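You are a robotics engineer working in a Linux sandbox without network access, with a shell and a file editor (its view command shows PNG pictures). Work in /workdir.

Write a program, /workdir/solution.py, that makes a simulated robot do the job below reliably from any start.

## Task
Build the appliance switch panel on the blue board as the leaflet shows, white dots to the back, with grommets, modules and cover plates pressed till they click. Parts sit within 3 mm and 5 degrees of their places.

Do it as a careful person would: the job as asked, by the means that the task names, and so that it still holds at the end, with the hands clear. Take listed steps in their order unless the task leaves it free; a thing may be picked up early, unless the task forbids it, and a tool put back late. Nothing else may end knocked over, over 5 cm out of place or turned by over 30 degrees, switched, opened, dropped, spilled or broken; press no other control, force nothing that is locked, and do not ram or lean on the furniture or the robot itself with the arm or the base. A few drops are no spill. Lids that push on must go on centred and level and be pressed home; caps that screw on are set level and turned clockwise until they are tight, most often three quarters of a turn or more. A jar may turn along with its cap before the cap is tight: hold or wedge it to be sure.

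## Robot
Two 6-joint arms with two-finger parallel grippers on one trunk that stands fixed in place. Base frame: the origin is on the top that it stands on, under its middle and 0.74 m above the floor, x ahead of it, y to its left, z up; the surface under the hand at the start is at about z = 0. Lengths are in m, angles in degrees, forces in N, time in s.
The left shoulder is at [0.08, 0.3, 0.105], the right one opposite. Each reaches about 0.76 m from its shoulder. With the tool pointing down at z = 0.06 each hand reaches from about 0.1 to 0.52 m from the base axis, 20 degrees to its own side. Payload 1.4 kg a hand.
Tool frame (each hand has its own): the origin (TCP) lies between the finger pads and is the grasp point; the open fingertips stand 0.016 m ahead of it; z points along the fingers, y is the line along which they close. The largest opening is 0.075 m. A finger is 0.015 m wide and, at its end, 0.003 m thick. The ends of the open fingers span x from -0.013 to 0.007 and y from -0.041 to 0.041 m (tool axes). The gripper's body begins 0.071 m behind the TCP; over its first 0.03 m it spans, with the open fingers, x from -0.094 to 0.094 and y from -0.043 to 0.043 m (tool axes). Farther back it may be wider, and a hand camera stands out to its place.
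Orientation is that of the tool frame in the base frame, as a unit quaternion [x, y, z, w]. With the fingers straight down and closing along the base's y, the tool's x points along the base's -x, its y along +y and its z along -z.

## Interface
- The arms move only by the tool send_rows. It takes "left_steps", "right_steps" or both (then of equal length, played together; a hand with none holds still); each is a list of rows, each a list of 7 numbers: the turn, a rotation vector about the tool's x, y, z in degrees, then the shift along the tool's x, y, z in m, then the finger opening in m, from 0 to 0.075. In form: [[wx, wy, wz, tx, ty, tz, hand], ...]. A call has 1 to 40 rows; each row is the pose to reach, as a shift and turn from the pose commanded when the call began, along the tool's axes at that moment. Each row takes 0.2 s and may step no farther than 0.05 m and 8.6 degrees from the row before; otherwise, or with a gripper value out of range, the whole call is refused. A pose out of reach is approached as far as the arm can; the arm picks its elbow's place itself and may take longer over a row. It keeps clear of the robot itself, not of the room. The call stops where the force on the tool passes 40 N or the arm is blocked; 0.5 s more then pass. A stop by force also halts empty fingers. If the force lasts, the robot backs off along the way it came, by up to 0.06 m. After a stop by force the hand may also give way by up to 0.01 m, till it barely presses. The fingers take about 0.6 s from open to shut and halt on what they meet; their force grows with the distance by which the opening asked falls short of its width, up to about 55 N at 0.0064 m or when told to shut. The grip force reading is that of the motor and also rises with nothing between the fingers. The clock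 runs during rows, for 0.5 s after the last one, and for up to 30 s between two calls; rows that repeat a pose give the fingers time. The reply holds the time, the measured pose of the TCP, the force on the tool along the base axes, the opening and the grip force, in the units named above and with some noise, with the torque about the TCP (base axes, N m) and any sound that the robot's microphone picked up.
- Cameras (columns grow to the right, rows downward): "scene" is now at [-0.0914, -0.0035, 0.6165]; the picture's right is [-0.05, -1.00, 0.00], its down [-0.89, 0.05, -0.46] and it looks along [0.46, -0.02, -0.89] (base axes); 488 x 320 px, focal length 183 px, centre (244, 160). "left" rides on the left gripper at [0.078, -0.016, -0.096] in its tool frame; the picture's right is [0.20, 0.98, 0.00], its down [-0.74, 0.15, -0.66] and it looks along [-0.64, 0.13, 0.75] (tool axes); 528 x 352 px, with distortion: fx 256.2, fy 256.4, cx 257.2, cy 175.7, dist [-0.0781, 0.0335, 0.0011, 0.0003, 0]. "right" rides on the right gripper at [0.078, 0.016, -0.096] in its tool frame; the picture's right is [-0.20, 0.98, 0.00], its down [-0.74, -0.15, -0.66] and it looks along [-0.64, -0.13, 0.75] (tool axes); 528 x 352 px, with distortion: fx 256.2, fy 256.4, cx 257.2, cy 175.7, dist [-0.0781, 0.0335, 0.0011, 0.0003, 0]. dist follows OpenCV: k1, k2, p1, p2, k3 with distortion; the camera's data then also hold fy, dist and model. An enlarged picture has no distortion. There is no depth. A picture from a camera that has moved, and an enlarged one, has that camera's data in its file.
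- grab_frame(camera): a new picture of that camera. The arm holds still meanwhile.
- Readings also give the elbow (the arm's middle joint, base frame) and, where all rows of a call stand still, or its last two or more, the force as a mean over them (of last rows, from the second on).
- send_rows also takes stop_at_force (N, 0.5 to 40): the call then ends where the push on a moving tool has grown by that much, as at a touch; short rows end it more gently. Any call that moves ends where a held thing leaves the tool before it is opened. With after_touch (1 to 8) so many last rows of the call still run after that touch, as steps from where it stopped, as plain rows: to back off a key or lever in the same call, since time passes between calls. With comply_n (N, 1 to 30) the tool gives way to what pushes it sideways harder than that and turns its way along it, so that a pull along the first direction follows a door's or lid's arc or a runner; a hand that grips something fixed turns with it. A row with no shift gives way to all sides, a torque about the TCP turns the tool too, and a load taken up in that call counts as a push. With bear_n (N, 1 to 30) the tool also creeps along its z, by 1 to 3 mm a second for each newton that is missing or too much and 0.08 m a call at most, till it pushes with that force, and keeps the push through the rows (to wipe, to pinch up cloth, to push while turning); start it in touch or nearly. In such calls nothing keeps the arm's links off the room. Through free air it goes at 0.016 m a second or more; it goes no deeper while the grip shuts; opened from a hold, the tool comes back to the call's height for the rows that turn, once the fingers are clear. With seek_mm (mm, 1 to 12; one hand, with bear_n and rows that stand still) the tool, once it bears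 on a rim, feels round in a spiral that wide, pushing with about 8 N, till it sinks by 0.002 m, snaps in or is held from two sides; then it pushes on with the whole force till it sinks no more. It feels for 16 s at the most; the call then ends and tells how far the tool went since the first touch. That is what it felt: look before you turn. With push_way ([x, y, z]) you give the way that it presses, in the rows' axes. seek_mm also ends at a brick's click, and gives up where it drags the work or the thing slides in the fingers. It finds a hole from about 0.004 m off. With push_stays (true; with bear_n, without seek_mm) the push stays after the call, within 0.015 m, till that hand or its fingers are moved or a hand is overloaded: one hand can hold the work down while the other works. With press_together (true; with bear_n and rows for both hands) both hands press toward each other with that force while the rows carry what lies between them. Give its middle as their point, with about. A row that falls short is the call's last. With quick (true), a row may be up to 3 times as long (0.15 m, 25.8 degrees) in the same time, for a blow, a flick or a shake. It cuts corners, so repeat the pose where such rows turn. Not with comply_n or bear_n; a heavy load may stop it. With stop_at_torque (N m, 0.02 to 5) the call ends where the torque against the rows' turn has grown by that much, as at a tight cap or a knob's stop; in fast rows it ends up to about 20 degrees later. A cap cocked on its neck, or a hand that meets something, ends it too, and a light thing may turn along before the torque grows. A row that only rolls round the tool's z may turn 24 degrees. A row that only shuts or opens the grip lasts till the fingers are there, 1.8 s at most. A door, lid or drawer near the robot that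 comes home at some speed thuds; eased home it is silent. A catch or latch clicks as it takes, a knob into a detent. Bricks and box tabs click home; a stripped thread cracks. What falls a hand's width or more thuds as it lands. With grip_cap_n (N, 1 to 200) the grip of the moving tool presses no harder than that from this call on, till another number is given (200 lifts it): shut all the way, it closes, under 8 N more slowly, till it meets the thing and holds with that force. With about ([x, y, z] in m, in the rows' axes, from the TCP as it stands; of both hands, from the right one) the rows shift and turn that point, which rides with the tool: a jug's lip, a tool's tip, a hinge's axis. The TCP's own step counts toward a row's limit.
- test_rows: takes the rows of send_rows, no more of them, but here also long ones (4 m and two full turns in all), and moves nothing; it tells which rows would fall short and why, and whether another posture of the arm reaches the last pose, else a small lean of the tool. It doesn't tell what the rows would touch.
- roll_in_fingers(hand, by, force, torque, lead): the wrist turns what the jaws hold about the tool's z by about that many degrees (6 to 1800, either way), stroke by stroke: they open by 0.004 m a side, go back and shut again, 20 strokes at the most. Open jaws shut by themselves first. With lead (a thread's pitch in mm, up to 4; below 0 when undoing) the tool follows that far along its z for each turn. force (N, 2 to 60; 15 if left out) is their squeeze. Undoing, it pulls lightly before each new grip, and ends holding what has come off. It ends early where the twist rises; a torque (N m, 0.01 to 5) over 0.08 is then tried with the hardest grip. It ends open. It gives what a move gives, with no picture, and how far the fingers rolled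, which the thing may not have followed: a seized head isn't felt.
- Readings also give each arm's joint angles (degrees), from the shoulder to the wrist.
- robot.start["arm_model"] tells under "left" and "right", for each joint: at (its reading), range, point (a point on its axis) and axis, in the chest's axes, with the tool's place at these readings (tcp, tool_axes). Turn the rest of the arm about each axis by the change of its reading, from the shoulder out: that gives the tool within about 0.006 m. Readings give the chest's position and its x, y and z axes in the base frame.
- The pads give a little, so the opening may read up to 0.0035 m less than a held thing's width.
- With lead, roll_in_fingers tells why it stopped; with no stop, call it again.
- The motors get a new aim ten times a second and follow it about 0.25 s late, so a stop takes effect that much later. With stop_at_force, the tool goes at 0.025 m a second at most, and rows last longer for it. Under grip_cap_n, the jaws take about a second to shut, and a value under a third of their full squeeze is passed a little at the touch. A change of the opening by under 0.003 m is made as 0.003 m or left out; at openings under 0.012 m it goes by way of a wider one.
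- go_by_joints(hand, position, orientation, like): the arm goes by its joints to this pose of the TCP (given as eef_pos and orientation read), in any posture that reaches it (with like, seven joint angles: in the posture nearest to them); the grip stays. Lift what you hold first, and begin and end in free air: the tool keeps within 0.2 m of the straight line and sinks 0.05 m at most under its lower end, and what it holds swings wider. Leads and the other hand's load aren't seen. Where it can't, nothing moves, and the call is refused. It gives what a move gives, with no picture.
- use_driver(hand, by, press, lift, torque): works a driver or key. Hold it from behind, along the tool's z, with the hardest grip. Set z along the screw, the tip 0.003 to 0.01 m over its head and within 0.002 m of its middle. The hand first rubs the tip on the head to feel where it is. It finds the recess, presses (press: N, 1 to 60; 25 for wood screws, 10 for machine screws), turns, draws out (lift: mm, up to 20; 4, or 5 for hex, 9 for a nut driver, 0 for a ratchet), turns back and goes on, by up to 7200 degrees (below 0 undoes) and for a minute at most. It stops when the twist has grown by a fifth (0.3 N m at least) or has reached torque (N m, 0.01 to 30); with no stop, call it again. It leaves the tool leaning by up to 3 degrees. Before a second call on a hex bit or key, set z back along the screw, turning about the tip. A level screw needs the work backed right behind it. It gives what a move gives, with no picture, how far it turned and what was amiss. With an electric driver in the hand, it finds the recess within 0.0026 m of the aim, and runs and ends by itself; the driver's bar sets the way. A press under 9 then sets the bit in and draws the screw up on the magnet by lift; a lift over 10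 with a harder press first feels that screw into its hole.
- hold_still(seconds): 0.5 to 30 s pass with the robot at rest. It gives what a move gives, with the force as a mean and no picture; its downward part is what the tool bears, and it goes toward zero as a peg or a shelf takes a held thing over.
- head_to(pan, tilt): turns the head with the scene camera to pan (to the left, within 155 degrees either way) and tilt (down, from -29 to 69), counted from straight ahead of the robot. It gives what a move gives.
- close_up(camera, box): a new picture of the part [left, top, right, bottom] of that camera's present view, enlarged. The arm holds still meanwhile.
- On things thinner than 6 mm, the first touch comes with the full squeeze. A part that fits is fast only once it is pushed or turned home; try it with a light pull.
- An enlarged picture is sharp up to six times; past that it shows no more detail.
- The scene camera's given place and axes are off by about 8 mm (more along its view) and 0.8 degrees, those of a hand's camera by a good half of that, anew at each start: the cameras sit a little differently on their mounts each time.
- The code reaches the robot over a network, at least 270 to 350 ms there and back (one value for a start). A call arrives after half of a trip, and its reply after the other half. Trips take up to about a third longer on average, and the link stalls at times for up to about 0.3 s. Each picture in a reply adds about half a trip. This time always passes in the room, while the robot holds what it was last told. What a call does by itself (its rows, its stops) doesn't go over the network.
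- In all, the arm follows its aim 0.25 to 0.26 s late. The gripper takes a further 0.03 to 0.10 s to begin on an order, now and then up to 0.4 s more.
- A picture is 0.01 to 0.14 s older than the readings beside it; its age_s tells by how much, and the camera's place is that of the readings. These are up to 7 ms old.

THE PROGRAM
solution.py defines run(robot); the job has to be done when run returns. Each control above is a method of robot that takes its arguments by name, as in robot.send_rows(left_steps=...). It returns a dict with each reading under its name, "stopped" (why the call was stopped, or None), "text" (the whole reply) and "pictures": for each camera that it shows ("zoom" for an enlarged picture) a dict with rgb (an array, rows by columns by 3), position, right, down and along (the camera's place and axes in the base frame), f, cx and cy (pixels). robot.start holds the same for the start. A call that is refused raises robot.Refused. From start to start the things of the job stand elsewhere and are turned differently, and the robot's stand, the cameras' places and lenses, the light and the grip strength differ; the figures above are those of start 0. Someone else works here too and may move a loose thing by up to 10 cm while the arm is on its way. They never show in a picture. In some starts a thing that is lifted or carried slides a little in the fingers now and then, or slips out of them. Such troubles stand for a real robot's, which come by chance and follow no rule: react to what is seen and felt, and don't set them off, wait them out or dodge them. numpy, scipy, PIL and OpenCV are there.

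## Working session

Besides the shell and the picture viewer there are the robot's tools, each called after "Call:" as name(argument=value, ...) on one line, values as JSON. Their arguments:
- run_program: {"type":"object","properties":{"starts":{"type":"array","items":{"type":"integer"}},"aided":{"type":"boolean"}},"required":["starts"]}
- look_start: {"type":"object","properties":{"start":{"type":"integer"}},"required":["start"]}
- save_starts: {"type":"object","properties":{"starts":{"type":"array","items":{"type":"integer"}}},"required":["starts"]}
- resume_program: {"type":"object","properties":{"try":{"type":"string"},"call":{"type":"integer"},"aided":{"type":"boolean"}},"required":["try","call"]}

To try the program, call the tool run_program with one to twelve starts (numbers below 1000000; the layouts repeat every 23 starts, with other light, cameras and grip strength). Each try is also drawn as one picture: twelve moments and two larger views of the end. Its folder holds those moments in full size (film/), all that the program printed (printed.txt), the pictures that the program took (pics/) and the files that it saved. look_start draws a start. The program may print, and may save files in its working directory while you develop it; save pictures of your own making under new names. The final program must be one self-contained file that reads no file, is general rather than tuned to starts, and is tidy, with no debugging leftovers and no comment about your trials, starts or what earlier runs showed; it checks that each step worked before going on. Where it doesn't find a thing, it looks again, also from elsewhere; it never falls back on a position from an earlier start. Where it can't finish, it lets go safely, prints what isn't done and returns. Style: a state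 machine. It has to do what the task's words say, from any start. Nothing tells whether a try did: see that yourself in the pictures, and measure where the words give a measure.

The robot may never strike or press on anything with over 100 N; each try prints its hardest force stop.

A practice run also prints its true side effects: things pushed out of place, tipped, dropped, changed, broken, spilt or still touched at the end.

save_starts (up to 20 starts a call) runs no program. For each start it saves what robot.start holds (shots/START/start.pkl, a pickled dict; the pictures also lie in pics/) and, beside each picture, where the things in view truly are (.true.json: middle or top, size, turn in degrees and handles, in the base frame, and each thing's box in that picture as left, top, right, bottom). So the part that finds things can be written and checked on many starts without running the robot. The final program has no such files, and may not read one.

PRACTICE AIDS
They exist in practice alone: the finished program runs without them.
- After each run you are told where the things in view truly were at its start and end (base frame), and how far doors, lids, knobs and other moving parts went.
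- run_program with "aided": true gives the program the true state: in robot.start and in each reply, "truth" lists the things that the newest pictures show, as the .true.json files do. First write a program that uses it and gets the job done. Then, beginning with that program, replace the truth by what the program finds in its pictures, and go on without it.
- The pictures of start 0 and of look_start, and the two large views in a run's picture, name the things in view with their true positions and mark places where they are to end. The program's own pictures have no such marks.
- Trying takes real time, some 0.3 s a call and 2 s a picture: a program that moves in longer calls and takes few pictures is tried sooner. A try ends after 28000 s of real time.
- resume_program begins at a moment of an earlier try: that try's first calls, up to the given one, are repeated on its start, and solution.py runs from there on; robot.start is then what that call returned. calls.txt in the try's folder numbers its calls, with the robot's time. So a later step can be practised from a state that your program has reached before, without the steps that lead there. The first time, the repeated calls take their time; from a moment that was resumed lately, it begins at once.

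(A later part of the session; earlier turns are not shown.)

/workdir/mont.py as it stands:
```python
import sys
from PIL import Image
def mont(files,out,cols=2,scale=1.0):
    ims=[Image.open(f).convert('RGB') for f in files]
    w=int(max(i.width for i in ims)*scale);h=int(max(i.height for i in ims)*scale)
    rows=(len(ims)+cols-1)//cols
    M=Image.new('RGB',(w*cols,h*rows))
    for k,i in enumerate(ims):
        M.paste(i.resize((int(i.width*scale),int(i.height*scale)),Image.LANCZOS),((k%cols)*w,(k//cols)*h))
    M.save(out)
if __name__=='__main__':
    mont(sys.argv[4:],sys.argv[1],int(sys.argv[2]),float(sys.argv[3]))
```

View /workdir/pics/m.png

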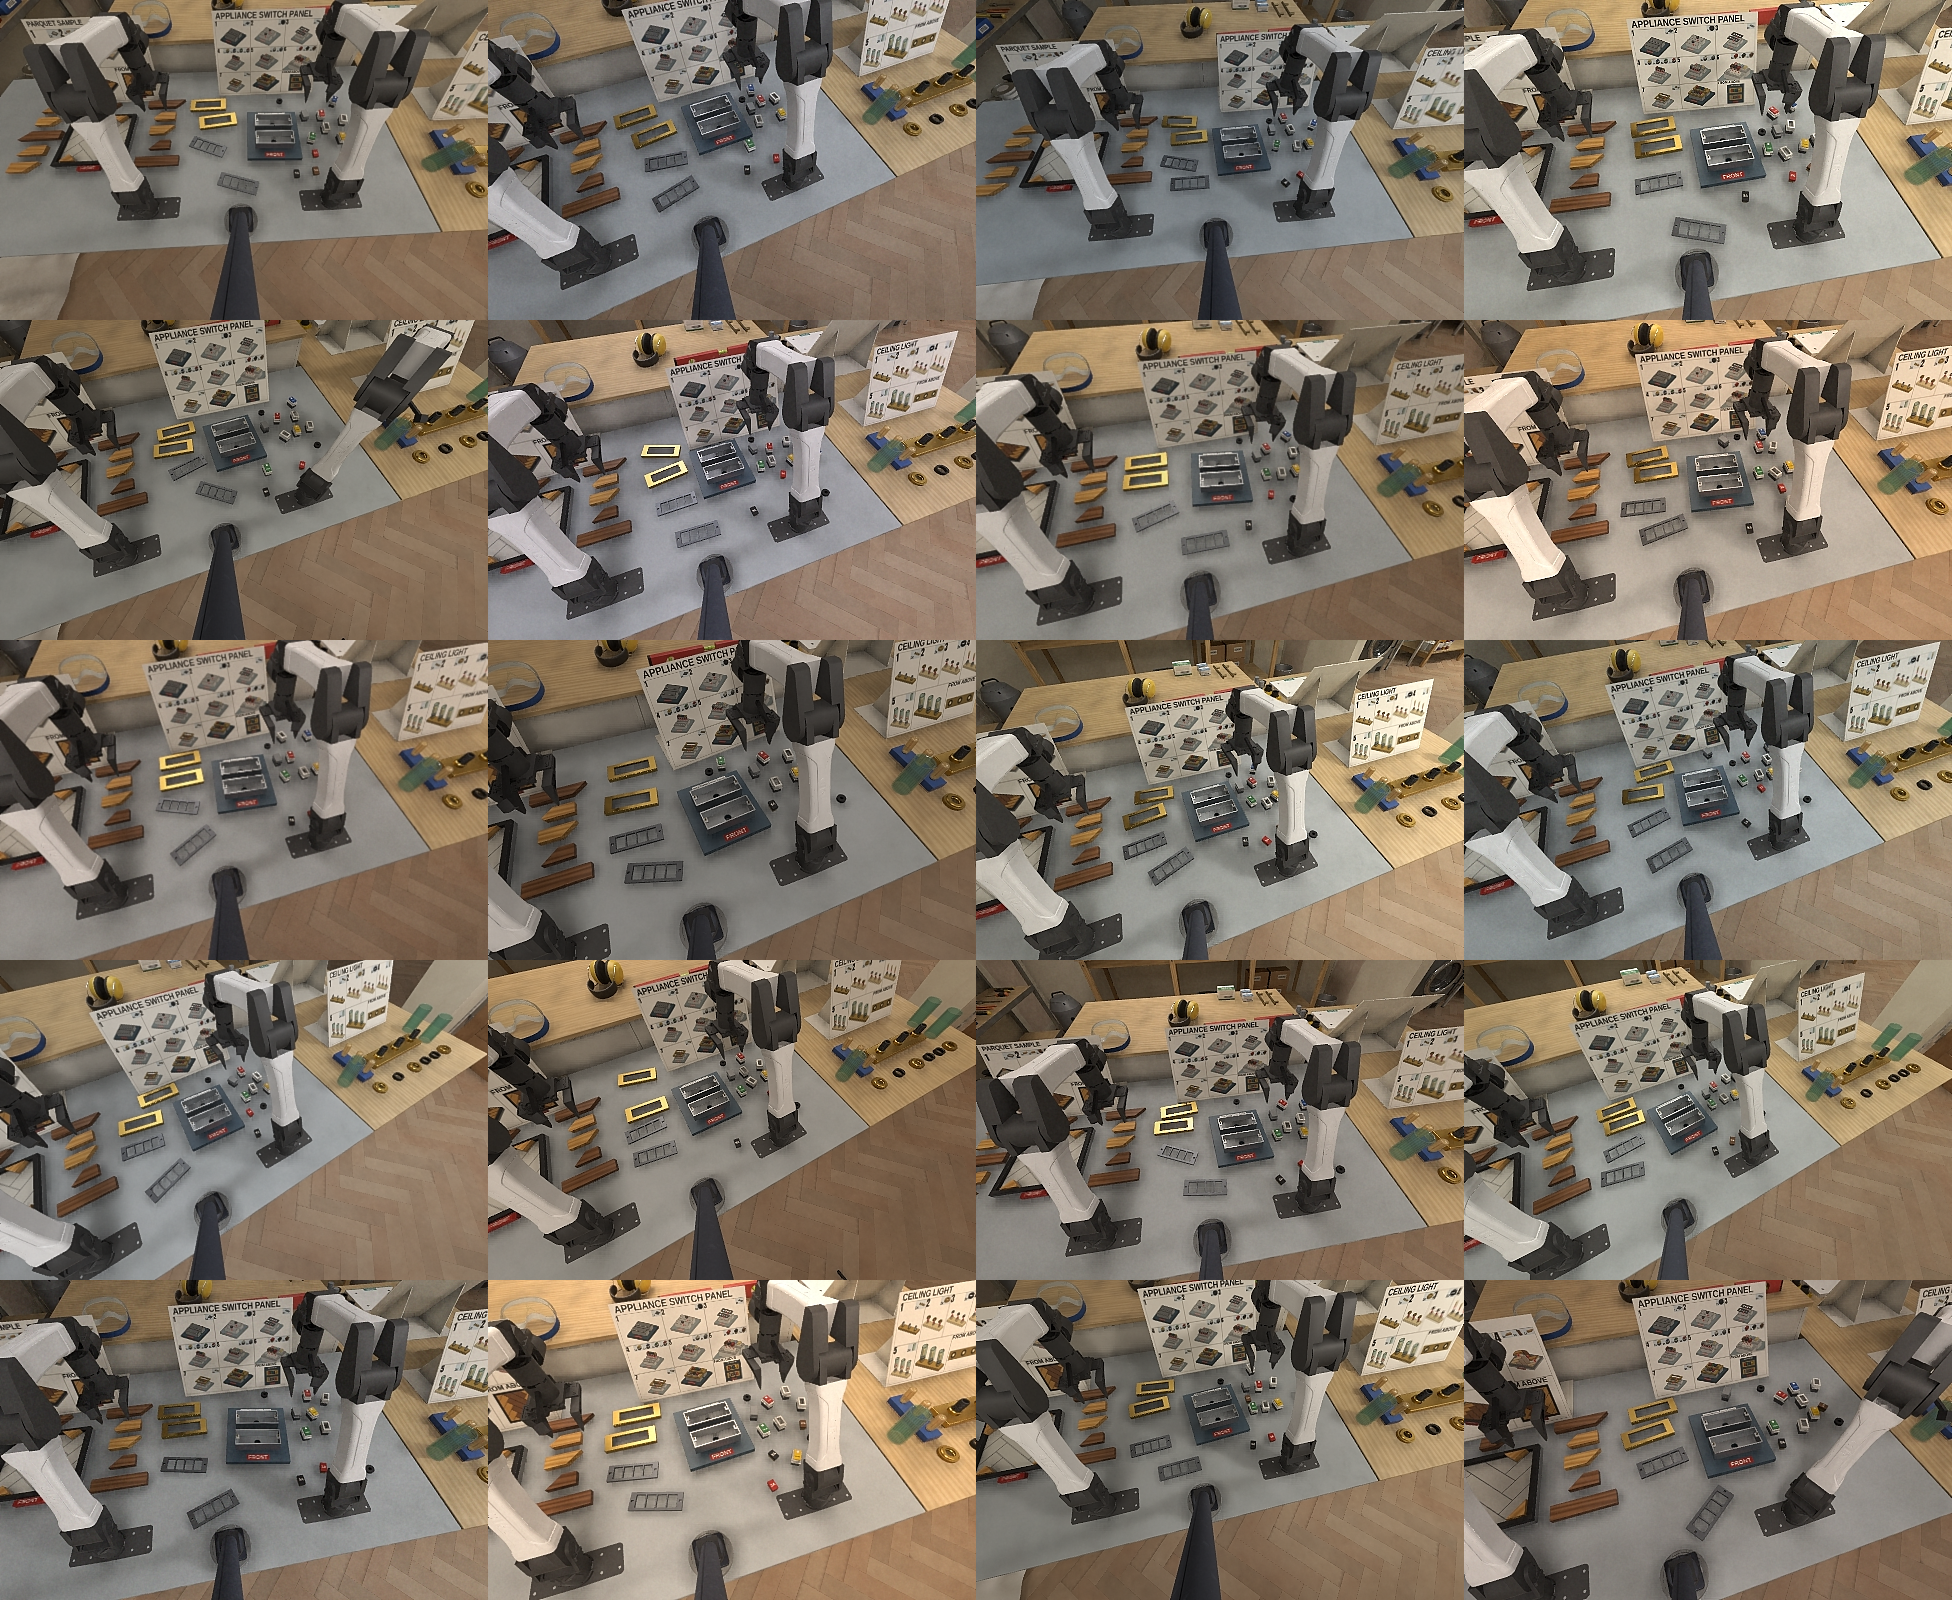

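```bash
cd /workdir; cat > solution.py <<'EOF'
import numpy as np, pickle
from PIL import Image
def proj(p,X):
    d=np.array(X)-p['position']
    z=d@p['along']
    return p['cx']+p['f']*(d@p['right'])/z,p['cy']+p['f']*(d@p['down'])/z
def run(robot):
    r=robot.head_to(pan=-10,tilt=40)
    r=robot.grab_frame(camera='scene')
    p=r['pictures']['scene']
    for X in ([0.64,-0.03,0.2],[0.64,-0.17,0.2],[0.62,-0.03,0.12],[0.62,-0.17,0.12],[0.6,-0.03,0.05],[0.6,-0.17,0.05],[0.37,-0.13,0.05],[0.4,-0.35,0.02],[0.2,-0.3,0.02]):
        u,v=proj(p,X)
        r=robot.close_up(camera='scene',box=[int(u-39),int(v-26),int(u+39),int(v+26)])
EOF
```

```text
(no output)
```

Call:
run_program(starts=[19])

```text
start 19: the program ran to its end; ended at 7 s after 11 calls; force stops 0; side effects: none; picture: runs/004_start19/film.png
truly, at the start (base frame, m): blue mounting board middle [0.319, -0.219, 0.033], turned -91.0 degrees; grid yoke middle [0.124, -0.097, 0.004], turned -53.0 degrees; grid yoke middle [0.299, -0.011, 0.004], turned -82.0 degrees; brown fuse carrier middle [0.345, -0.555, 0.011], turned -53.0 degrees; black fuse carrier middle [0.251, -0.358, 0.011], turned -103.0 degrees; cable grommet middle [0.277, -0.572, 0.008], turned -120.0 degrees; brass cover plate middle [0.406, 0.013, 0.008], turned -83.0 degrees; cable grommet middle [0.487, -0.398, 0.008], turned -92.0 degrees; brass cover plate middle [0.496, -0.018, 0.008], turned -86.0 degrees; red switch module middle [0.419, -0.438, 0.019], turned -60.0 degrees; green switch module middle [0.311, -0.356, 0.019], turned -92.0 degrees; blue switch module middle [0.443, -0.498, 0.019], turned -94.0 degrees; yellow switch module middle [0.323, -0.505, 0.019], turned -104.0 degrees; grey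 blank module middle [0.489, -0.27, 0.018], turned -127.0 degrees; white fuse module middle [0.289, -0.447, 0.018], turned -109.0 degrees; white fuse module middle [0.383, -0.497, 0.018], turned -90.0 degrees
truly, at the end (base frame, m): blue mounting board middle [0.319, -0.219, 0.033], turned -91.0 degrees; grid yoke middle [0.124, -0.097, 0.004], turned -53.0 degrees; grid yoke middle [0.299, -0.011, 0.004], turned -82.0 degrees; brown fuse carrier middle [0.345, -0.555, 0.011], turned -53.0 degrees; black fuse carrier middle [0.251, -0.358, 0.011], turned -103.0 degrees; cable grommet middle [0.277, -0.572, 0.008], turned -120.0 degrees; brass cover plate middle [0.406, 0.013, 0.008], turned -83.0 degrees; cable grommet middle [0.487, -0.398, 0.008], turned -92.0 degrees; brass cover plate middle [0.496, -0.018, 0.008], turned -86.0 degrees; red switch module middle [0.419, -0.438, 0.019], turned -60.0 degrees; green switch module middle [0.311, -0.356, 0.019], turned -92.0 degrees; blue switch module middle [0.443, -0.498, 0.019], turned -94.0 degrees; yellow switch module middle [0.323, -0.505, 0.019], turned -104.0 degrees; grey blank module middle [0.489, -0.27, 0.018], turned -127.0 degrees; white fuse module middle [0.289, -0.447, 0.018], turned -109.0 degrees; white fuse module middle [0.383, -0.497, 0.018], turned -90.0 degrees
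```

```bash
cd /workdir; python3 mont.py pics/m.png 3 1.33 runs/004_start19/pics/*zoom.png
```

```text
(no output)
```

View /workdir/pics/m.png

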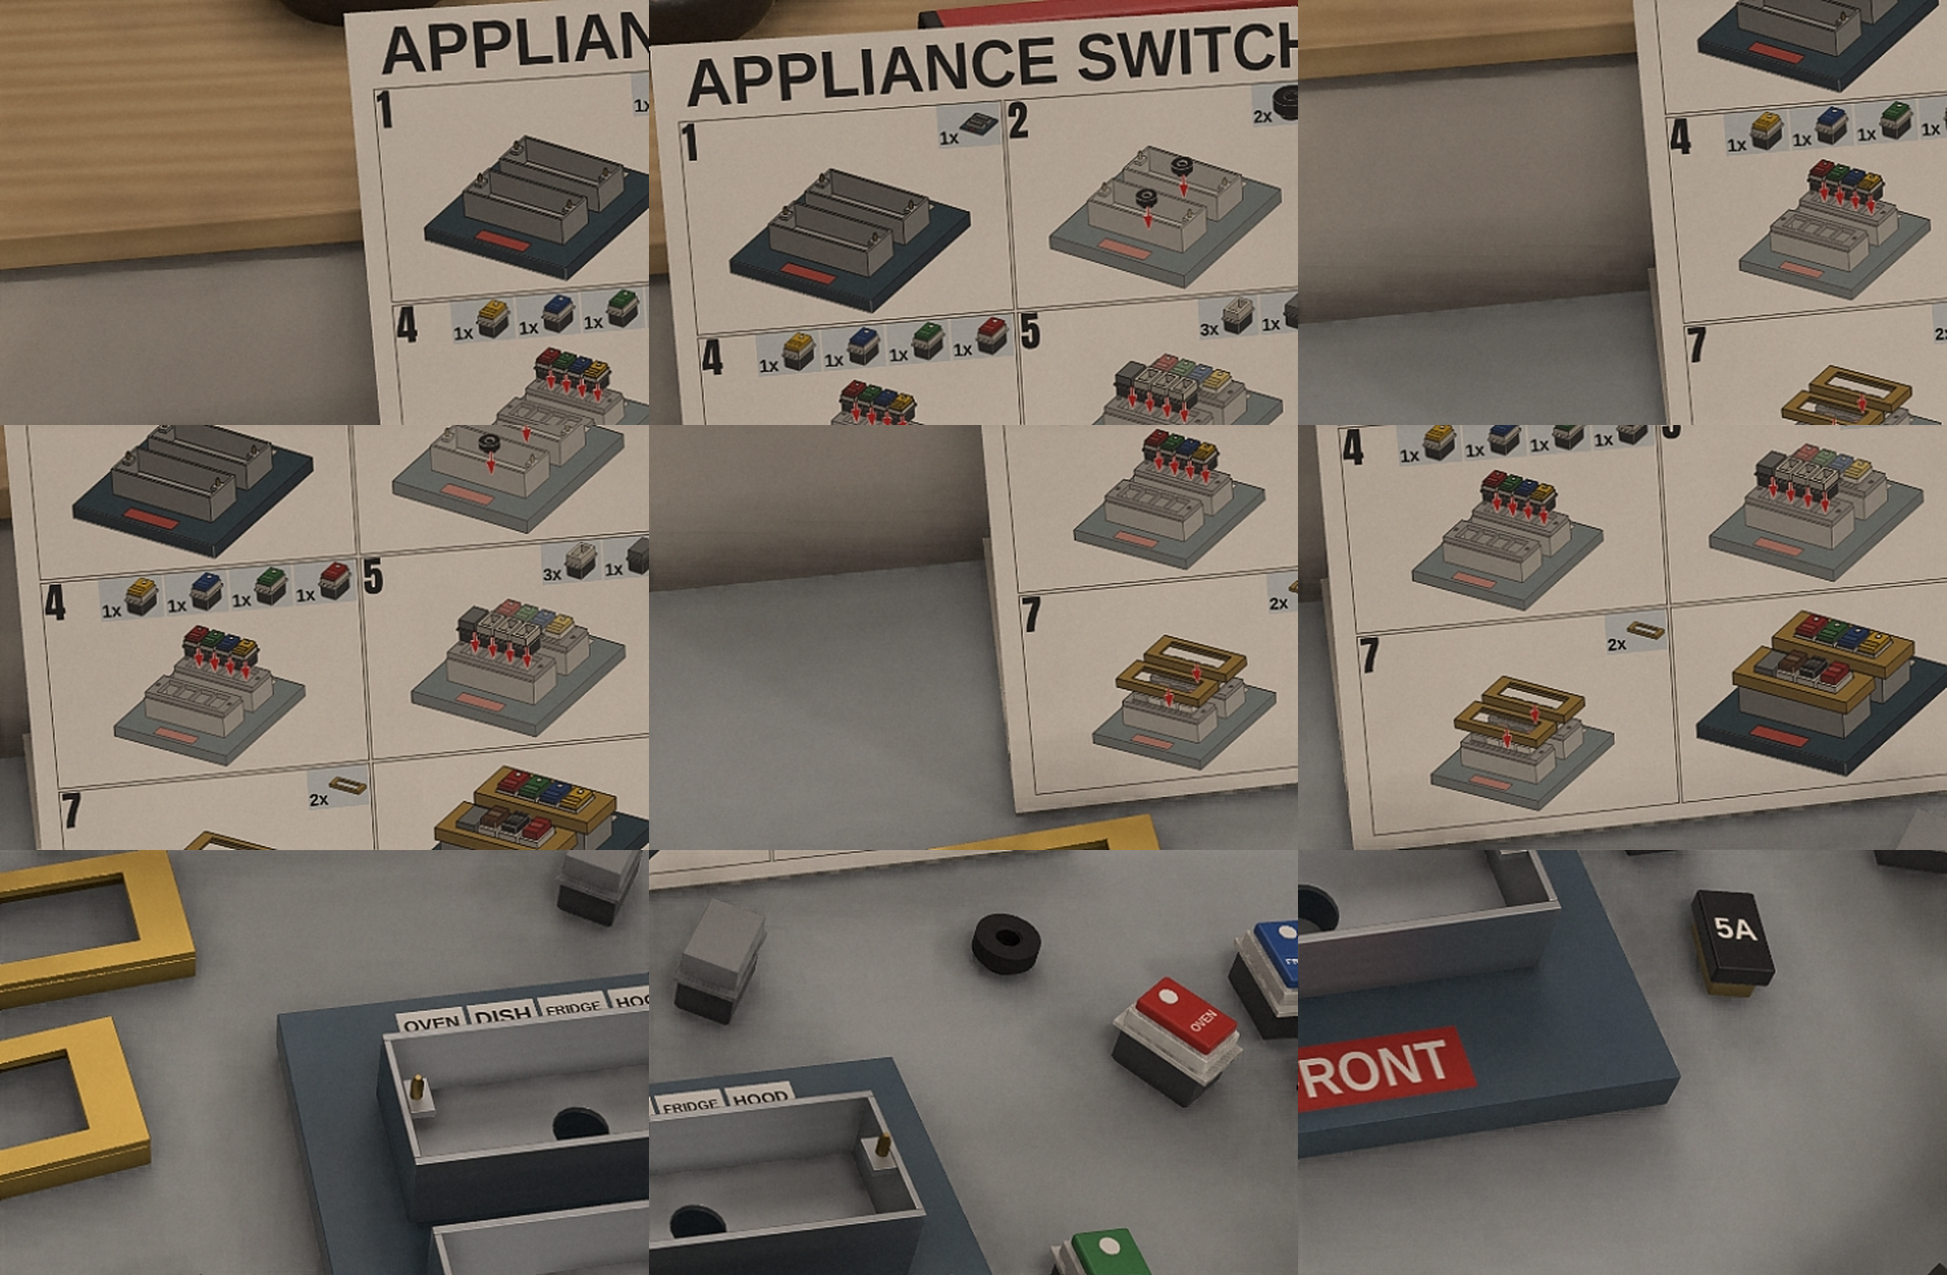

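```bash
cd /workdir; python3 - <<'EOF'
import json,numpy as np
for s in range(20):
    th={}
    for c in ('scene','left','right'):
        for t in json.load(open(f'shots/{s}/pics/000_{c}.true.json'))['things']:
            th[(t['name'],tuple(t['centre']))]=t
    o=[]
    for t in th.values():
        x,y=t['centre'][:2]
        r=np.hypot(x-.06,y+.3);a=np.degrees(np.arctan2(y+.3,x-.06))
        n=t['name'].split()
        if r<0.13 or r>0.44 or 'board' in t['name']: o.append(f"{n[0][:3]}{n[-1][:3]}({r:.3f},{a:.0f},{t['yaw']+90:.0f})")
    print(s,' '.join(o))
EOF
mkdir -p dev; cat > solution.py <<'EOF'
import numpy as np, pickle, time, os
from scipy.spatial.transform import Rotation as R
def run(robot):
    print(os.getcwd(), os.listdir('.'), os.cpu_count())
    log=[]
    def go(rows,**k):
        t=time.time()
        r=robot.send_rows(right_steps=rows,**k)
        print(rows[-1],len(rows),'->',r['clock'],r['right_eef_pos'],r['right_orientation'],r['right_joint angles'],r['right_contact_force'],list(r['pictures']),r['stopped'],round(time.time()-t,2))
        return r
    def lin(d,n=None,w=(0,0,0),hold=0):
        n=n or max(1,int(np.ceil(max(np.linalg.norm(d)/0.02,np.linalg.norm(w)/6))))
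        rows=[[float(x*(i+1)/n) for x in (*w,*d)]+[0.075] for i in range(n)]
        return go(rows+[rows[-1]]*hold)
    r=lin([0,0,0])
    print(r['text'])
    print({k:type(v) for k,v in r.items()})
    lin([0.1,0,0])
    lin([0,0,0])
    for i in range(8): lin([-0.001,0,0])
    for i in range(8): lin([0,0.001,0])
    for i in range(8): lin([0,-0.001,0])
    for i in range(8): lin([0,0,0.001])
    for i in range(8): lin([0,0,-0.001])
    print(robot.test_rows(right_steps=[[0,0,0,0.2,0,0.1,0.07],[0,0,90,0,0,0,0.07],[0,0,150,0,0,0,0.07],[0,0,0,-0.3,0,0,0.07]]))
EOF
```

```text
0 bluboa(0.309,32,-3) griyok(0.474,61,-24) brocar(0.102,17,0) brapla(0.512,48,6) cabgro(0.454,14,2) brapla(0.606,44,0)
1 bluboa(0.345,26,0) redcar(0.087,12,-23) brapla(0.507,47,5) brapla(0.615,43,2)
2 bluboa(0.319,34,2) griyok(0.474,62,-15) blacar(0.103,22,36) redcar(0.122,-12,37) brapla(0.510,48,2) brapla(0.605,44,-7)
3 bluboa(0.324,30,2) brapla(0.507,48,4) brapla(0.581,43,5) blumod(0.455,-14,29)
4 bluboa(0.344,29,1) redcar(0.120,-21,-36) brapla(0.528,49,-7) brapla(0.571,41,0) blumod(0.443,-19,17)
5 bluboa(0.346,30,1) brapla(0.507,49,9) brapla(0.596,40,-19)
6 bluboa(0.334,30,-8) griyok(0.442,64,15) brapla(0.537,52,-5) cabgro(0.446,6,-12) brapla(0.590,45,-3) blumod(0.443,-19,25)
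7 bluboa(0.305,31,-6) griyok(0.467,62,-5) blacar(0.128,59,-8) brapla(0.497,47,-2) cabgro(0.443,4,-17) brapla(0.573,42,3)
8 bluboa(0.318,33,-5) griyok(0.469,60,-21) blacar(0.099,38,-15) brapla(0.508,49,0) brapla(0.571,41,0) blumod(0.440,-19,3)
9 bluboa(0.274,35,5) griyok(0.462,61,-3) brapla(0.529,49,-7) brapla(0.609,38,-2)
10 bluboa(0.320,28,0) griyok(0.470,62,6) redcar(0.096,14,25) brapla(0.523,50,5) brapla(0.556,40,-7)
11 bluboa(0.303,33,-6) blacar(0.116,41,25) brapla(0.507,49,-9) brapla(0.534,37,2) gremod(0.447,12,18)
12 bluboa(0.304,35,-3) griyok(0.488,59,-7) blacar(0.103,35,-13) brapla(0.526,49,-10) brapla(0.531,35,-1)
13 bluboa(0.305,33,0) griyok(0.474,58,1) brapla(0.497,49,-4) brapla(0.621,36,-13) oakblo(0.675,63,0)
14 bluboa(0.308,31,2) griyok(0.452,60,-25) blacar(0.096,39,26) redcar(0.116,-15,25) brapla(0.536,49,0) cabgro(0.462,16,31) brapla(0.578,41,5)
15 bluboa(0.302,32,4) griyok(0.446,70,-11) griyok(0.462,58,6) brocar(0.087,22,-38) brapla(0.504,46,-3) brapla(0.571,41,0)
16 bluboa(0.318,31,-9) griyok(0.458,64,-11) blacar(0.110,41,0) redcar(0.111,-4,-16) brapla(0.530,50,-1) cabgro(0.460,13,-1) brapla(0.599,45,-3)
17 bluboa(0.356,37,4) griyok(0.510,65,-11) redcar(0.115,59,10) brapla(0.567,54,-1) brapla(0.609,45,-1) yelmod(0.119,0,-29)
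18 bluboa(0.322,39,4) griyok(0.482,69,4) redcar(0.107,15,-1) brapla(0.557,53,4) brapla(0.596,44,-5)
19 bluboa(0.271,17,-1) brapla(0.467,42,7) brapla(0.519,33,4)
```

Call:
run_program(starts=[0])

```text
start 0: the program ran to its end; ended at 47 s after 44 calls; force stops 0; side effects: none; picture: runs/005_start0/film.png
truly, at the start (base frame, m): blue mounting board middle [0.323, -0.138, 0.033], turned -93.0 degrees; grid yoke middle [0.131, 0.005, 0.004], turned -109.0 degrees; grid yoke middle [0.287, 0.116, 0.004], turned -114.0 degrees; brown fuse carrier middle [0.158, -0.27, 0.011], turned -90.0 degrees; black fuse carrier middle [0.151, -0.201, 0.011], turned -94.0 degrees; red fuse carrier middle [0.227, -0.284, 0.011], turned -89.0 degrees; brass cover plate middle [0.406, 0.078, 0.008], turned -84.0 degrees; cable grommet middle [0.5, -0.19, 0.008], turned -88.0 degrees; brass cover plate middle [0.496, 0.121, 0.008], turned -90.0 degrees; red switch module middle [0.401, -0.344, 0.019], turned -95.0 degrees; green switch module middle [0.293, -0.283, 0.019], turned -110.0 degrees; blue switch module middle [0.475, -0.418, 0.019], turned -118.0 degrees; yellow switch module middle [0.286, -0.397, 0.019], turned -88.0 degrees; grey blank module middle [0.405, -0.278, 0.018], turned -84.0 degrees; white fuse module middle [0.336, -0.347, 0.018], turned -92.0 degrees; white fuse module middle [0.373, -0.428, 0.018], turned -101.0 degrees
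truly, at the end (base frame, m): blue mounting board middle [0.323, -0.138, 0.033], turned -93.0 degrees; grid yoke middle [0.131, 0.005, 0.004], turned -109.0 degrees; grid yoke middle [0.287, 0.116, 0.004], turned -114.0 degrees; brown fuse carrier middle [0.158, -0.27, 0.011], turned -90.0 degrees; black fuse carrier middle [0.151, -0.201, 0.011], turned -94.0 degrees; red fuse carrier middle [0.227, -0.284, 0.011], turned -89.0 degrees; brass cover plate middle [0.406, 0.078, 0.008], turned -84.0 degrees; cable grommet middle [0.5, -0.19, 0.008], turned -88.0 degrees; brass cover plate middle [0.496, 0.121, 0.008], turned -90.0 degrees; red switch module middle [0.401, -0.344, 0.019], turned -95.0 degrees; green switch module middle [0.293, -0.283, 0.019], turned -110.0 degrees; blue switch module middle [0.475, -0.418, 0.019], turned -118.0 degrees; yellow switch module middle [0.286, -0.397, 0.019], turned -88.0 degrees; grey blank module middle [0.405, -0.278, 0.018], turned -84.0 degrees; white fuse module middle [0.336, -0.347, 0.018], turned -92.0 degrees; white fuse module middle [0.373, -0.428, 0.018], turned -101.0 degrees
1.1, 0.7] [] None 0.46
[0.0, 0.0, 0.0, 0.0, 0.0, 0.001, 0.075] 1 -> 36.1 [0.3053, -0.2958, 0.1168] [0.001, 1.0, 0.003, -0.017] [0.7, 5.6, 0.0, 101.0, 75.4, 89.7, 0.7] [0.4, 0.2, 0.3] [] None 0.44
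[0.0, 0.0, 0.0, 0.0, 0.0, 0.001, 0.075] 1 -> 37.1 [0.305, -0.2956, 0.1153] [0.001, 1.0, 0.003, -0.017] [0.7, 5.6, 0.0, 101.3, 75.1, 89.7, 0.8] [-0.3, 0.5, -0.5] [] None 0.43
[0.0, 0.0, 0.0, 0.0, 0.0, 0.001, 0.075] 1 -> 38.2 [0.3054, -0.2958, 0.1143] [0.001, 1.0, 0.003, -0.017] [0.7, 5.6, 0.0, 101.5, 74.8, 89.7, 0.7] [-1.4, -0.1, -0.1] [] None 0.46
[0.0, 0.0, 0.0, 0.0, 0.0, -0.001, 0.075] 1 -> 39.2 [0.3051, -0.2958, 0.1143] [0.001, 1.0, 0.003, -0.018] [0.7, 5.6, 0.0, 101.5, 74.9, 89.7, 0.7] [-0.8, -0.7, 0.2] [] None 0.54
[0.0, 0.0, 0.0, 0.0, 0.0, -0.001, 0.075] 1 -> 40.2 [0.305, -0.2958, 0.1144] [0.001, 1.0, 0.003, -0.018] [0.6, 5.6, 0.0, 101.5, 75.0, 89.7, 0.7] [-0.7, 0.2, 1.2] [] None 0.43
[0.0, 0.0, 0.0, 0.0, 0.0, -0.001, 0.075] 1 -> 41.4 [0.3055, -0.2958, 0.115] [0.001, 1.0, 0.003, -0.017] [0.6, 5.6, 0.0, 101.3, 75.1, 89.7, 0.7] [-1.0, 0.2, -0.9] [] None 0.47
[0.0, 0.0, 0.0, 0.0, 0.0, -0.001, 0.075] 1 -> 42.4 [0.3052, -0.296, 0.1158] [0.001, 1.0, 0.003, -0.018] [0.6, 5.6, 0.0, 101.2, 75.2, 89.7, 0.7] [-2.6, 0.0, -1.7] [] None 0.44
[0.0, 0.0, 0.0, 0.0, 0.0, -0.001, 0.075] 1 -> 43.5 [0.305, -0.2959, 0.1168] [0.001, 1.0, 0.003, -0.018] [0.6, 5.6, 0.0, 101.0, 75.5, 89.7, 0.7] [-0.5, 1.6, -1.7] [] None 0.45
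[0.0, 0.0, 0.0, 0.0, 0.0, -0.001, 0.075] 1 -> 44.6 [0.3057, -0.296, 0.1183] [0.001, 1.0, 0.003, -0.018] [0.6, 5.6, 0.0, 100.6, 75.7, 89.7, 0.7] [-1.0, 0.6, 0.3] [] None 0.57
[0.0, 0.0, 0.0, 0.0, 0.0, -0.001, 0.075] 1 -> 45.7 [0.3049, -0.2959, 0.1184] [0.001, 1.0, 0.003, -0.018] [0.6, 5.6, 0.0, 100.6, 75.9, 89.7, 0.7] [0.4, 1.1, -0.5] [] None 0.48
[0.0, 0.0, 0.0, 0.0, 0.0, -0.001, 0.075] 1 -> 46.8 [0.3056, -0.2955, 0.1203] [0.001, 1.0, 0.003, -0.017] [0.7, 5.6, 0.0, 100.1, 76.3, 89.7, 0.8] [-0.6, 0.0, -0.6] [] None 0.48
{'stopped': None, 'text': "right hand would fall short: row 1, 2, 3, 4 (row 1: the arm would meet the robot's body; short by 0.096 m and 0.0 degrees; no clear posture reaches the last pose from here; it does with the tool turned by [0.0, -30.0, 0.0] degrees about the base axes)", 'right hand would fall short': "row 1, 2, 3, 4 (row 1: the arm would meet the robot's body; short by 0.096 m and 0.0 degrees; no clear posture reaches the last pose from here; it does with the tool turned by [0.0, -30.0, 0.0] degrees about the base axes)", 'pictures': {}}
```

```bash
cd /workdir; cat runs/005_start0/printed.txt; ls runs/005_start0/pics | wc -l
```

```text
/workdir/runs/005_start0 ['.link', 'solution.py', 'printed.txt', 'pics'] 2
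[0.0, 0.0, 0.0, 0.0, 0.0, 0.0, 0.075] 1 -> 0.9 [0.3977, -0.2964, 0.1178] [0.0, 1.0, 0.002, -0.018] [0.4, 26.7, 0.0, 73.6, 81.8, 89.7, 0.4] [-0.4, -0.5, -0.2] [] None 0.45
clock: 0.9
left_eef_pos: [0.3979, 0.2963, 0.1098]
left_orientation: [0.0, 1.0, -0.003, -0.01]
left_contact_force: [0.7, 0.6, 0.6]
left_mean force: [-0.04, -0.01, -0.07]
left_wrist_torque: [-0.01, 0.04, 0.01]
left_opening: 0.0749
left_grip_force: 0.0
left_joint angles: [0.4, 25.8, 0.0, 76.6, 78.8, 89.7, 0.4]
left_elbow: [0.1951, 0.299, 0.343]
right_eef_pos: [0.3977, -0.2964, 0.1178]
right_orientation: [0.0, 1.0, 0.002, -0.018]
right_contact_force: [-0.4, -0.5, -0.2]
right_mean force: [0.33, 0.2, -0.16]
right_wrist_torque: [0.03, 0.0, 0.02]
right_opening: 0.0749
right_grip_force: 0.1
right_joint angles: [0.4, 26.7, 0.0, 73.6, 81.8, 89.7, 0.4]
right_elbow: [0.198, -0.299, 0.341]
right joints allow a turn about the tool's z of: [120.0, -120.0]
chest position: [-0.0002, -0.0, 0.1051]
chest axes: [[1.0, 0.0, 0.0], [0.0, 1.0, 0.0], [0.0, 0.0, 1.0]]
head pan, tilt: [-2.9, 62.4]
{'stopped': <class 'NoneType'>, 'text': <class 'str'>, 'clock': <class 'float'>, 'left_eef_pos': <class 'list'>, 'left_orientation': <class 'list'>, 'left_contact_force': <class 'list'>, 'left_mean force': <class 'list'>, 'left_wrist_torque': <class 'list'>, 'left_opening': <class 'float'>, 'left_grip_force': <class 'float'>, 'left_joint angles': <class 'list'>, 'left_elbow': <class 'list'>, 'right_eef_pos': <class 'list'>, 'right_orientation': <class 'list'>, 'right_contact_force': <class 'list'>, 'right_mean force': <class 'list'>, 'right_wrist_torque': <class 'list'>, 'right_opening': <class 'float'>, 'right_grip_force': <class 'float'>, 'right_joint angles': <class 'list'>, 'right_elbow': <class 'list'>, "right joints allow a turn about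 the tool's z of": <class 'list'>, 'chest position': <class 'list'>, 'chest axes': <class 'list'>, 'head pan, tilt': <class 'list'>, 'pictures': <class 'dict'>}
[0.0, 0.0, 0.0, 0.1, 0.0, 0.0, 0.075] 5 -> 2.8 [0.2988, -0.297, 0.1219] [-0.001, 1.0, 0.003, -0.02] [0.5, 4.4, 0.0, 101.2, 76.7, 89.7, 0.4] [0.4, 0.6, 0.7] [] None 0.79
[0.0, 0.0, 0.0, 0.0, 0.0, 0.0, 0.075] 1 -> 3.8 [0.2986, -0.2969, 0.1219] [-0.001, 1.0, 0.002, -0.021] [0.5, 4.5, 0.0, 101.2, 76.8, 89.7, 0.4] [0.0, 0.1, 0.8] [] None 0.41
[0.0, 0.0, 0.0, -0.001, 0.0, 0.0, 0.075] 1 -> 4.9 [0.2986, -0.2963, 0.1216] [-0.002, 1.0, 0.002, -0.021] [0.6, 4.5, 0.0, 101.2, 76.8, 89.7, 0.5] [0.9, -0.7, 0.0] [] None 0.42
[0.0, 0.0, 0.0, -0.001, 0.0, 0.0, 0.075] 1 -> 5.9 [0.2986, -0.2968, 0.1216] [-0.001, 1.0, 0.002, -0.021] [0.5, 4.5, 0.0, 101.2, 76.8, 89.7, 0.4] [-0.2, -0.8, 0.1] [] None 0.44
[0.0, 0.0, 0.0, -0.001, 0.0, 0.0, 0.075] 1 -> 7.0 [0.2987, -0.2966, 0.1215] [-0.001, 1.0, 0.002, -0.021] [0.6, 4.5, 0.0, 101.2, 76.8, 89.7, 0.4] [-0.2, -0.1, -0.1] [] None 0.56
[0.0, 0.0, 0.0, -0.001, 0.0, 0.0, 0.075] 1 -> 8.1 [0.2992, -0.2968, 0.1219] [-0.001, 1.0, 0.002, -0.021] [0.5, 4.6, 0.0, 101.0, 76.8, 89.7, 0.4] [-1.8, 0.5, 0.0] [] None 0.46
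[0.0, 0.0, 0.0, -0.001, 0.0, 0.0, 0.075] 1 -> 9.2 [0.3009, -0.2967, 0.1218] [-0.001, 1.0, 0.002, -0.021] [0.5, 4.9, 0.0, 100.7, 76.8, 89.7, 0.4] [-0.9, 0.0, -0.9] [] None 0.46
[0.0, 0.0, 0.0, -0.001, 0.0, 0.0, 0.075] 1 -> 10.3 [0.3016, -0.297, 0.1215] [0.0, 1.0, 0.002, -0.021] [0.5, 5.1, 0.0, 100.5, 76.8, 89.7, 0.4] [-0.9, -0.7, -0.6] [] None 0.43
[0.0, 0.0, 0.0, -0.001, 0.0, 0.0, 0.075] 1 -> 11.4 [0.3024, -0.2968, 0.1208] [0.0, 1.0, 0.003, -0.02] [0.5, 5.2, 0.0, 100.5, 76.6, 89.7, 0.4] [-0.4, 0.1, -0.3] [] None 0.43
[0.0, 0.0, 0.0, -0.001, 0.0, 0.0, 0.075] 1 -> 12.4 [0.3033, -0.2969, 0.121] [0.0, 1.0, 0.003, -0.02] [0.5, 5.4, 0.0, 100.3, 76.6, 89.7, 0.4] [-0.4, -0.6, 0.3] [] None 0.55
[0.0, 0.0, 0.0, 0.0, 0.001, 0.0, 0.075] 1 -> 13.5 [0.3034, -0.2964, 0.121] [-0.001, 1.0, 0.003, -0.02] [0.6, 5.4, 0.0, 100.3, 76.6, 89.7, 0.5] [-0.8, -0.7, -0.4] [] None 0.43
[0.0, 0.0, 0.0, 0.0, 0.001, 0.0, 0.075] 1 -> 14.6 [0.3037, -0.2957, 0.121] [-0.001, 1.0, 0.003, -0.02] [0.7, 5.4, 0.0, 100.3, 76.6, 89.7, 0.6] [-0.6, -0.4, -0.2] [] None 0.44
[0.0, 0.0, 0.0, 0.0, 0.001, 0.0, 0.075] 1 -> 15.7 [0.3036, -0.2945, 0.1211] [-0.001, 1.0, 0.003, -0.02] [1.0, 5.4, 0.0, 100.2, 76.6, 89.7, 0.8] [-0.5, -0.2, -0.1] [] None 0.41
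[0.0, 0.0, 0.0, 0.0, 0.001, 0.0, 0.075] 1 -> 16.7 [0.3034, -0.2931, 0.1211] [-0.001, 1.0, 0.003, -0.02] [1.2, 5.4, 0.0, 100.2, 76.6, 89.7, 1.1] [-1.6, -0.1, 0.2] [] None 0.42
[0.0, 0.0, 0.0, 0.0, 0.001, 0.0, 0.075] 1 -> 17.8 [0.3035, -0.2932, 0.1212] [-0.001, 1.0, 0.003, -0.019] [1.2, 5.4, 0.0, 100.2, 76.6, 89.7, 1.1] [-0.7, -0.3, -0.1] [] None 0.55
[0.0, 0.0, 0.0, 0.0, 0.001, 0.0, 0.075] 1 -> 18.8 [0.3037, -0.2923, 0.121] [-0.001, 1.0, 0.003, -0.019] [1.4, 5.4, 0.0, 100.2, 76.6, 89.7, 1.3] [-0.6, 0.0, -0.3] [] None 0.43
[0.0, 0.0, 0.0, 0.0, 0.001, 0.0, 0.075] 1 -> 19.9 [0.3036, -0.2912, 0.121] [-0.001, 1.0, 0.002, -0.019] [1.6, 5.4, 0.0, 100.2, 76.6, 89.7, 1.5] [-0.9, -0.3, -0.6] [] None 0.43
[0.0, 0.0, 0.0, 0.0, 0.001, 0.0, 0.075] 1 -> 20.9 [0.3036, -0.2891, 0.1212] [-0.001, 1.0, 0.002, -0.019] [2.0, 5.5, 0.0, 100.2, 76.6, 89.7, 1.9] [-0.9, -0.1, -0.7] [] None 0.43
[0.0, 0.0, 0.0, 0.0, -0.001, 0.0, 0.075] 1 -> 22.0 [0.3036, -0.2896, 0.1213] [-0.001, 1.0, 0.002, -0.019] [1.9, 5.5, 0.0, 100.2, 76.6, 89.7, 1.8] [-0.1, -0.1, -0.4] [] None 0.41
[0.0, 0.0, 0.0, 0.0, -0.001, 0.0, 0.075] 1 -> 23.0 [0.3049, -0.2905, 0.1213] [0.001, 1.0, 0.002, -0.019] [1.7, 5.6, 0.0, 100.0, 76.6, 89.7, 1.8] [-2.6, -0.4, -1.6] [] None 0.55
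[0.0, 0.0, 0.0, 0.0, -0.001, 0.0, 0.075] 1 -> 24.1 [0.3054, -0.2906, 0.1212] [0.0, 1.0, 0.002, -0.018] [1.7, 5.6, 0.0, 100.0, 76.4, 89.7, 1.7] [-1.4, 0.8, -0.5] [] None 0.43
[0.0, 0.0, 0.0, 0.0, -0.001, 0.0, 0.075] 1 -> 25.2 [0.3051, -0.2921, 0.1211] [0.001, 1.0, 0.002, -0.018] [1.4, 5.6, 0.0, 100.0, 76.4, 89.7, 1.5] [-0.5, 0.3, -0.8] [] None 0.43
[0.0, 0.0, 0.0, 0.0, -0.001, 0.0, 0.075] 1 -> 26.4 [0.305, -0.2924, 0.1213] [0.001, 1.0, 0.002, -0.018] [1.3, 5.6, 0.0, 100.0, 76.5, 89.7, 1.4] [-1.2, 0.2, -0.7] [] None 0.49
[0.0, 0.0, 0.0, 0.0, -0.001, 0.0, 0.075] 1 -> 27.5 [0.3051, -0.2936, 0.1211] [0.001, 1.0, 0.002, -0.018] [1.1, 5.5, 0.0, 100.0, 76.5, 89.7, 1.2] [-0.5, -0.2, -0.9] [] None 0.46
[0.0, 0.0, 0.0, 0.0, -0.001, 0.0, 0.075] 1 -> 28.7 [0.305, -0.2941, 0.1211] [0.001, 1.0, 0.002, -0.018] [1.0, 5.6, 0.0, 100.0, 76.5, 89.7, 1.1] [-1.9, 0.1, -1.4] [] None 0.58
[0.0, 0.0, 0.0, 0.0, -0.001, 0.0, 0.075] 1 -> 29.8 [0.3052, -0.2954, 0.1213] [0.001, 1.0, 0.003, -0.017] [0.7, 5.5, 0.0, 100.0, 76.4, 89.7, 0.9] [-0.5, 0.6, 0.1] [] None 0.45
[0.0, 0.0, 0.0, 0.0, 0.0, 0.001, 0.075] 1 -> 30.9 [0.3054, -0.2955, 0.1212] [0.001, 1.0, 0.003, -0.017] [0.7, 5.6, 0.0, 100.0, 76.4, 89.7, 0.9] [1.2, 0.1, 0.1] [] None 0.45
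[0.0, 0.0, 0.0, 0.0, 0.0, 0.001, 0.075] 1 -> 31.9 [0.3057, -0.2954, 0.1205] [0.001, 1.0, 0.003, -0.017] [0.7, 5.6, 0.0, 100.1, 76.2, 89.7, 0.8] [0.9, 0.1, 0.1] [] None 0.42
[0.0, 0.0, 0.0, 0.0, 0.0, 0.001, 0.075] 1 -> 32.9 [0.3057, -0.2954, 0.1201] [0.001, 1.0, 0.003, -0.017] [0.7, 5.6, 0.0, 100.2, 76.1, 89.7, 0.8] [-1.1, -0.8, 0.6] [] None 0.43
[0.0, 0.0, 0.0, 0.0, 0.0, 0.001, 0.075] 1 -> 34.0 [0.3048, -0.2951, 0.1182] [0.001, 1.0, 0.003, -0.018] [0.8, 5.5, 0.0, 100.8, 75.8, 89.7, 0.9] [0.3, 0.4, 1.1] [] None 0.56
[0.0, 0.0, 0.0, 0.0, 0.0, 0.001, 0.075] 1 -> 35.0 [0.3053, -0.2956, 0.1178] [0.001, 1.0, 0.003, -0.017] [0.7, 5.6, 0.0, 100.8, 75.6, 89.7, 0.8] [-0.9, 1.1, 0.7] [] None 0.46
[0.0, 0.0, 0.0, 0.0, 0.0, 0.001, 0.075] 1 -> 36.1 [0.3053, -0.2958, 0.1168] [0.001, 1.0, 0.003, -0.017] [0.7, 5.6, 0.0, 101.0, 75.4, 89.7, 0.7] [0.4, 0.2, 0.3] [] None 0.44
[0.0, 0.0, 0.0, 0.0, 0.0, 0.001, 0.075] 1 -> 37.1 [0.305, -0.2956, 0.1153] [0.001, 1.0, 0.003, -0.017] [0.7, 5.6, 0.0, 101.3, 75.1, 89.7, 0.8] [-0.3, 0.5, -0.5] [] None 0.43
[0.0, 0.0, 0.0, 0.0, 0.0, 0.001, 0.075] 1 -> 38.2 [0.3054, -0.2958, 0.1143] [0.001, 1.0, 0.003, -0.017] [0.7, 5.6, 0.0, 101.5, 74.8, 89.7, 0.7] [-1.4, -0.1, -0.1] [] None 0.46
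[0.0, 0.0, 0.0, 0.0, 0.0, -0.001, 0.075] 1 -> 39.2 [0.3051, -0.2958, 0.1143] [0.001, 1.0, 0.003, -0.018] [0.7, 5.6, 0.0, 101.5, 74.9, 89.7, 0.7] [-0.8, -0.7, 0.2] [] None 0.54
[0.0, 0.0, 0.0, 0.0, 0.0, -0.001, 0.075] 1 -> 40.2 [0.305, -0.2958, 0.1144] [0.001, 1.0, 0.003, -0.018] [0.6, 5.6, 0.0, 101.5, 75.0, 89.7, 0.7] [-0.7, 0.2, 1.2] [] None 0.43
[0.0, 0.0, 0.0, 0.0, 0.0, -0.001, 0.075] 1 -> 41.4 [0.3055, -0.2958, 0.115] [0.001, 1.0, 0.003, -0.017] [0.6, 5.6, 0.0, 101.3, 75.1, 89.7, 0.7] [-1.0, 0.2, -0.9] [] None 0.47
[0.0, 0.0, 0.0, 0.0, 0.0, -0.001, 0.075] 1 -> 42.4 [0.3052, -0.296, 0.1158] [0.001, 1.0, 0.003, -0.018] [0.6, 5.6, 0.0, 101.2, 75.2, 89.7, 0.7] [-2.6, 0.0, -1.7] [] None 0.44
[0.0, 0.0, 0.0, 0.0, 0.0, -0.001, 0.075] 1 -> 43.5 [0.305, -0.2959, 0.1168] [0.001, 1.0, 0.003, -0.018] [0.6, 5.6, 0.0, 101.0, 75.5, 89.7, 0.7] [-0.5, 1.6, -1.7] [] None 0.45
[0.0, 0.0, 0.0, 0.0, 0.0, -0.001, 0.075] 1 -> 44.6 [0.3057, -0.296, 0.1183] [0.001, 1.0, 0.003, -0.018] [0.6, 5.6, 0.0, 100.6, 75.7, 89.7, 0.7] [-1.0, 0.6, 0.3] [] None 0.57
[0.0, 0.0, 0.0, 0.0, 0.0, -0.001, 0.075] 1 -> 45.7 [0.3049, -0.2959, 0.1184] [0.001, 1.0, 0.003, -0.018] [0.6, 5.6, 0.0, 100.6, 75.9, 89.7, 0.7] [0.4, 1.1, -0.5] [] None 0.48
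[0.0, 0.0, 0.0, 0.0, 0.0, -0.001, 0.075] 1 -> 46.8 [0.3056, -0.2955, 0.1203] [0.001, 1.0, 0.003, -0.017] [0.7, 5.6, 0.0, 100.1, 76.3, 89.7, 0.8] [-0.6, 0.0, -0.6] [] None 0.48
{'stopped': None, 'text': "right hand would fall short: row 1, 2, 3, 4 (row 1: the arm would meet the robot's body; short by 0.096 m and 0.0 degrees; no clear posture reaches the last pose from here; it does with the tool turned by [0.0, -30.0, 0.0] degrees about the base axes)", 'right hand would fall short': "row 1, 2, 3, 4 (row 1: the arm would meet the robot's body; short by 0.096 m and 0.0 degrees; no clear posture reaches the last pose from here; it does with the tool turned by [0.0, -30.0, 0.0] degrees about the base axes)", 'pictures': {}}
6
```

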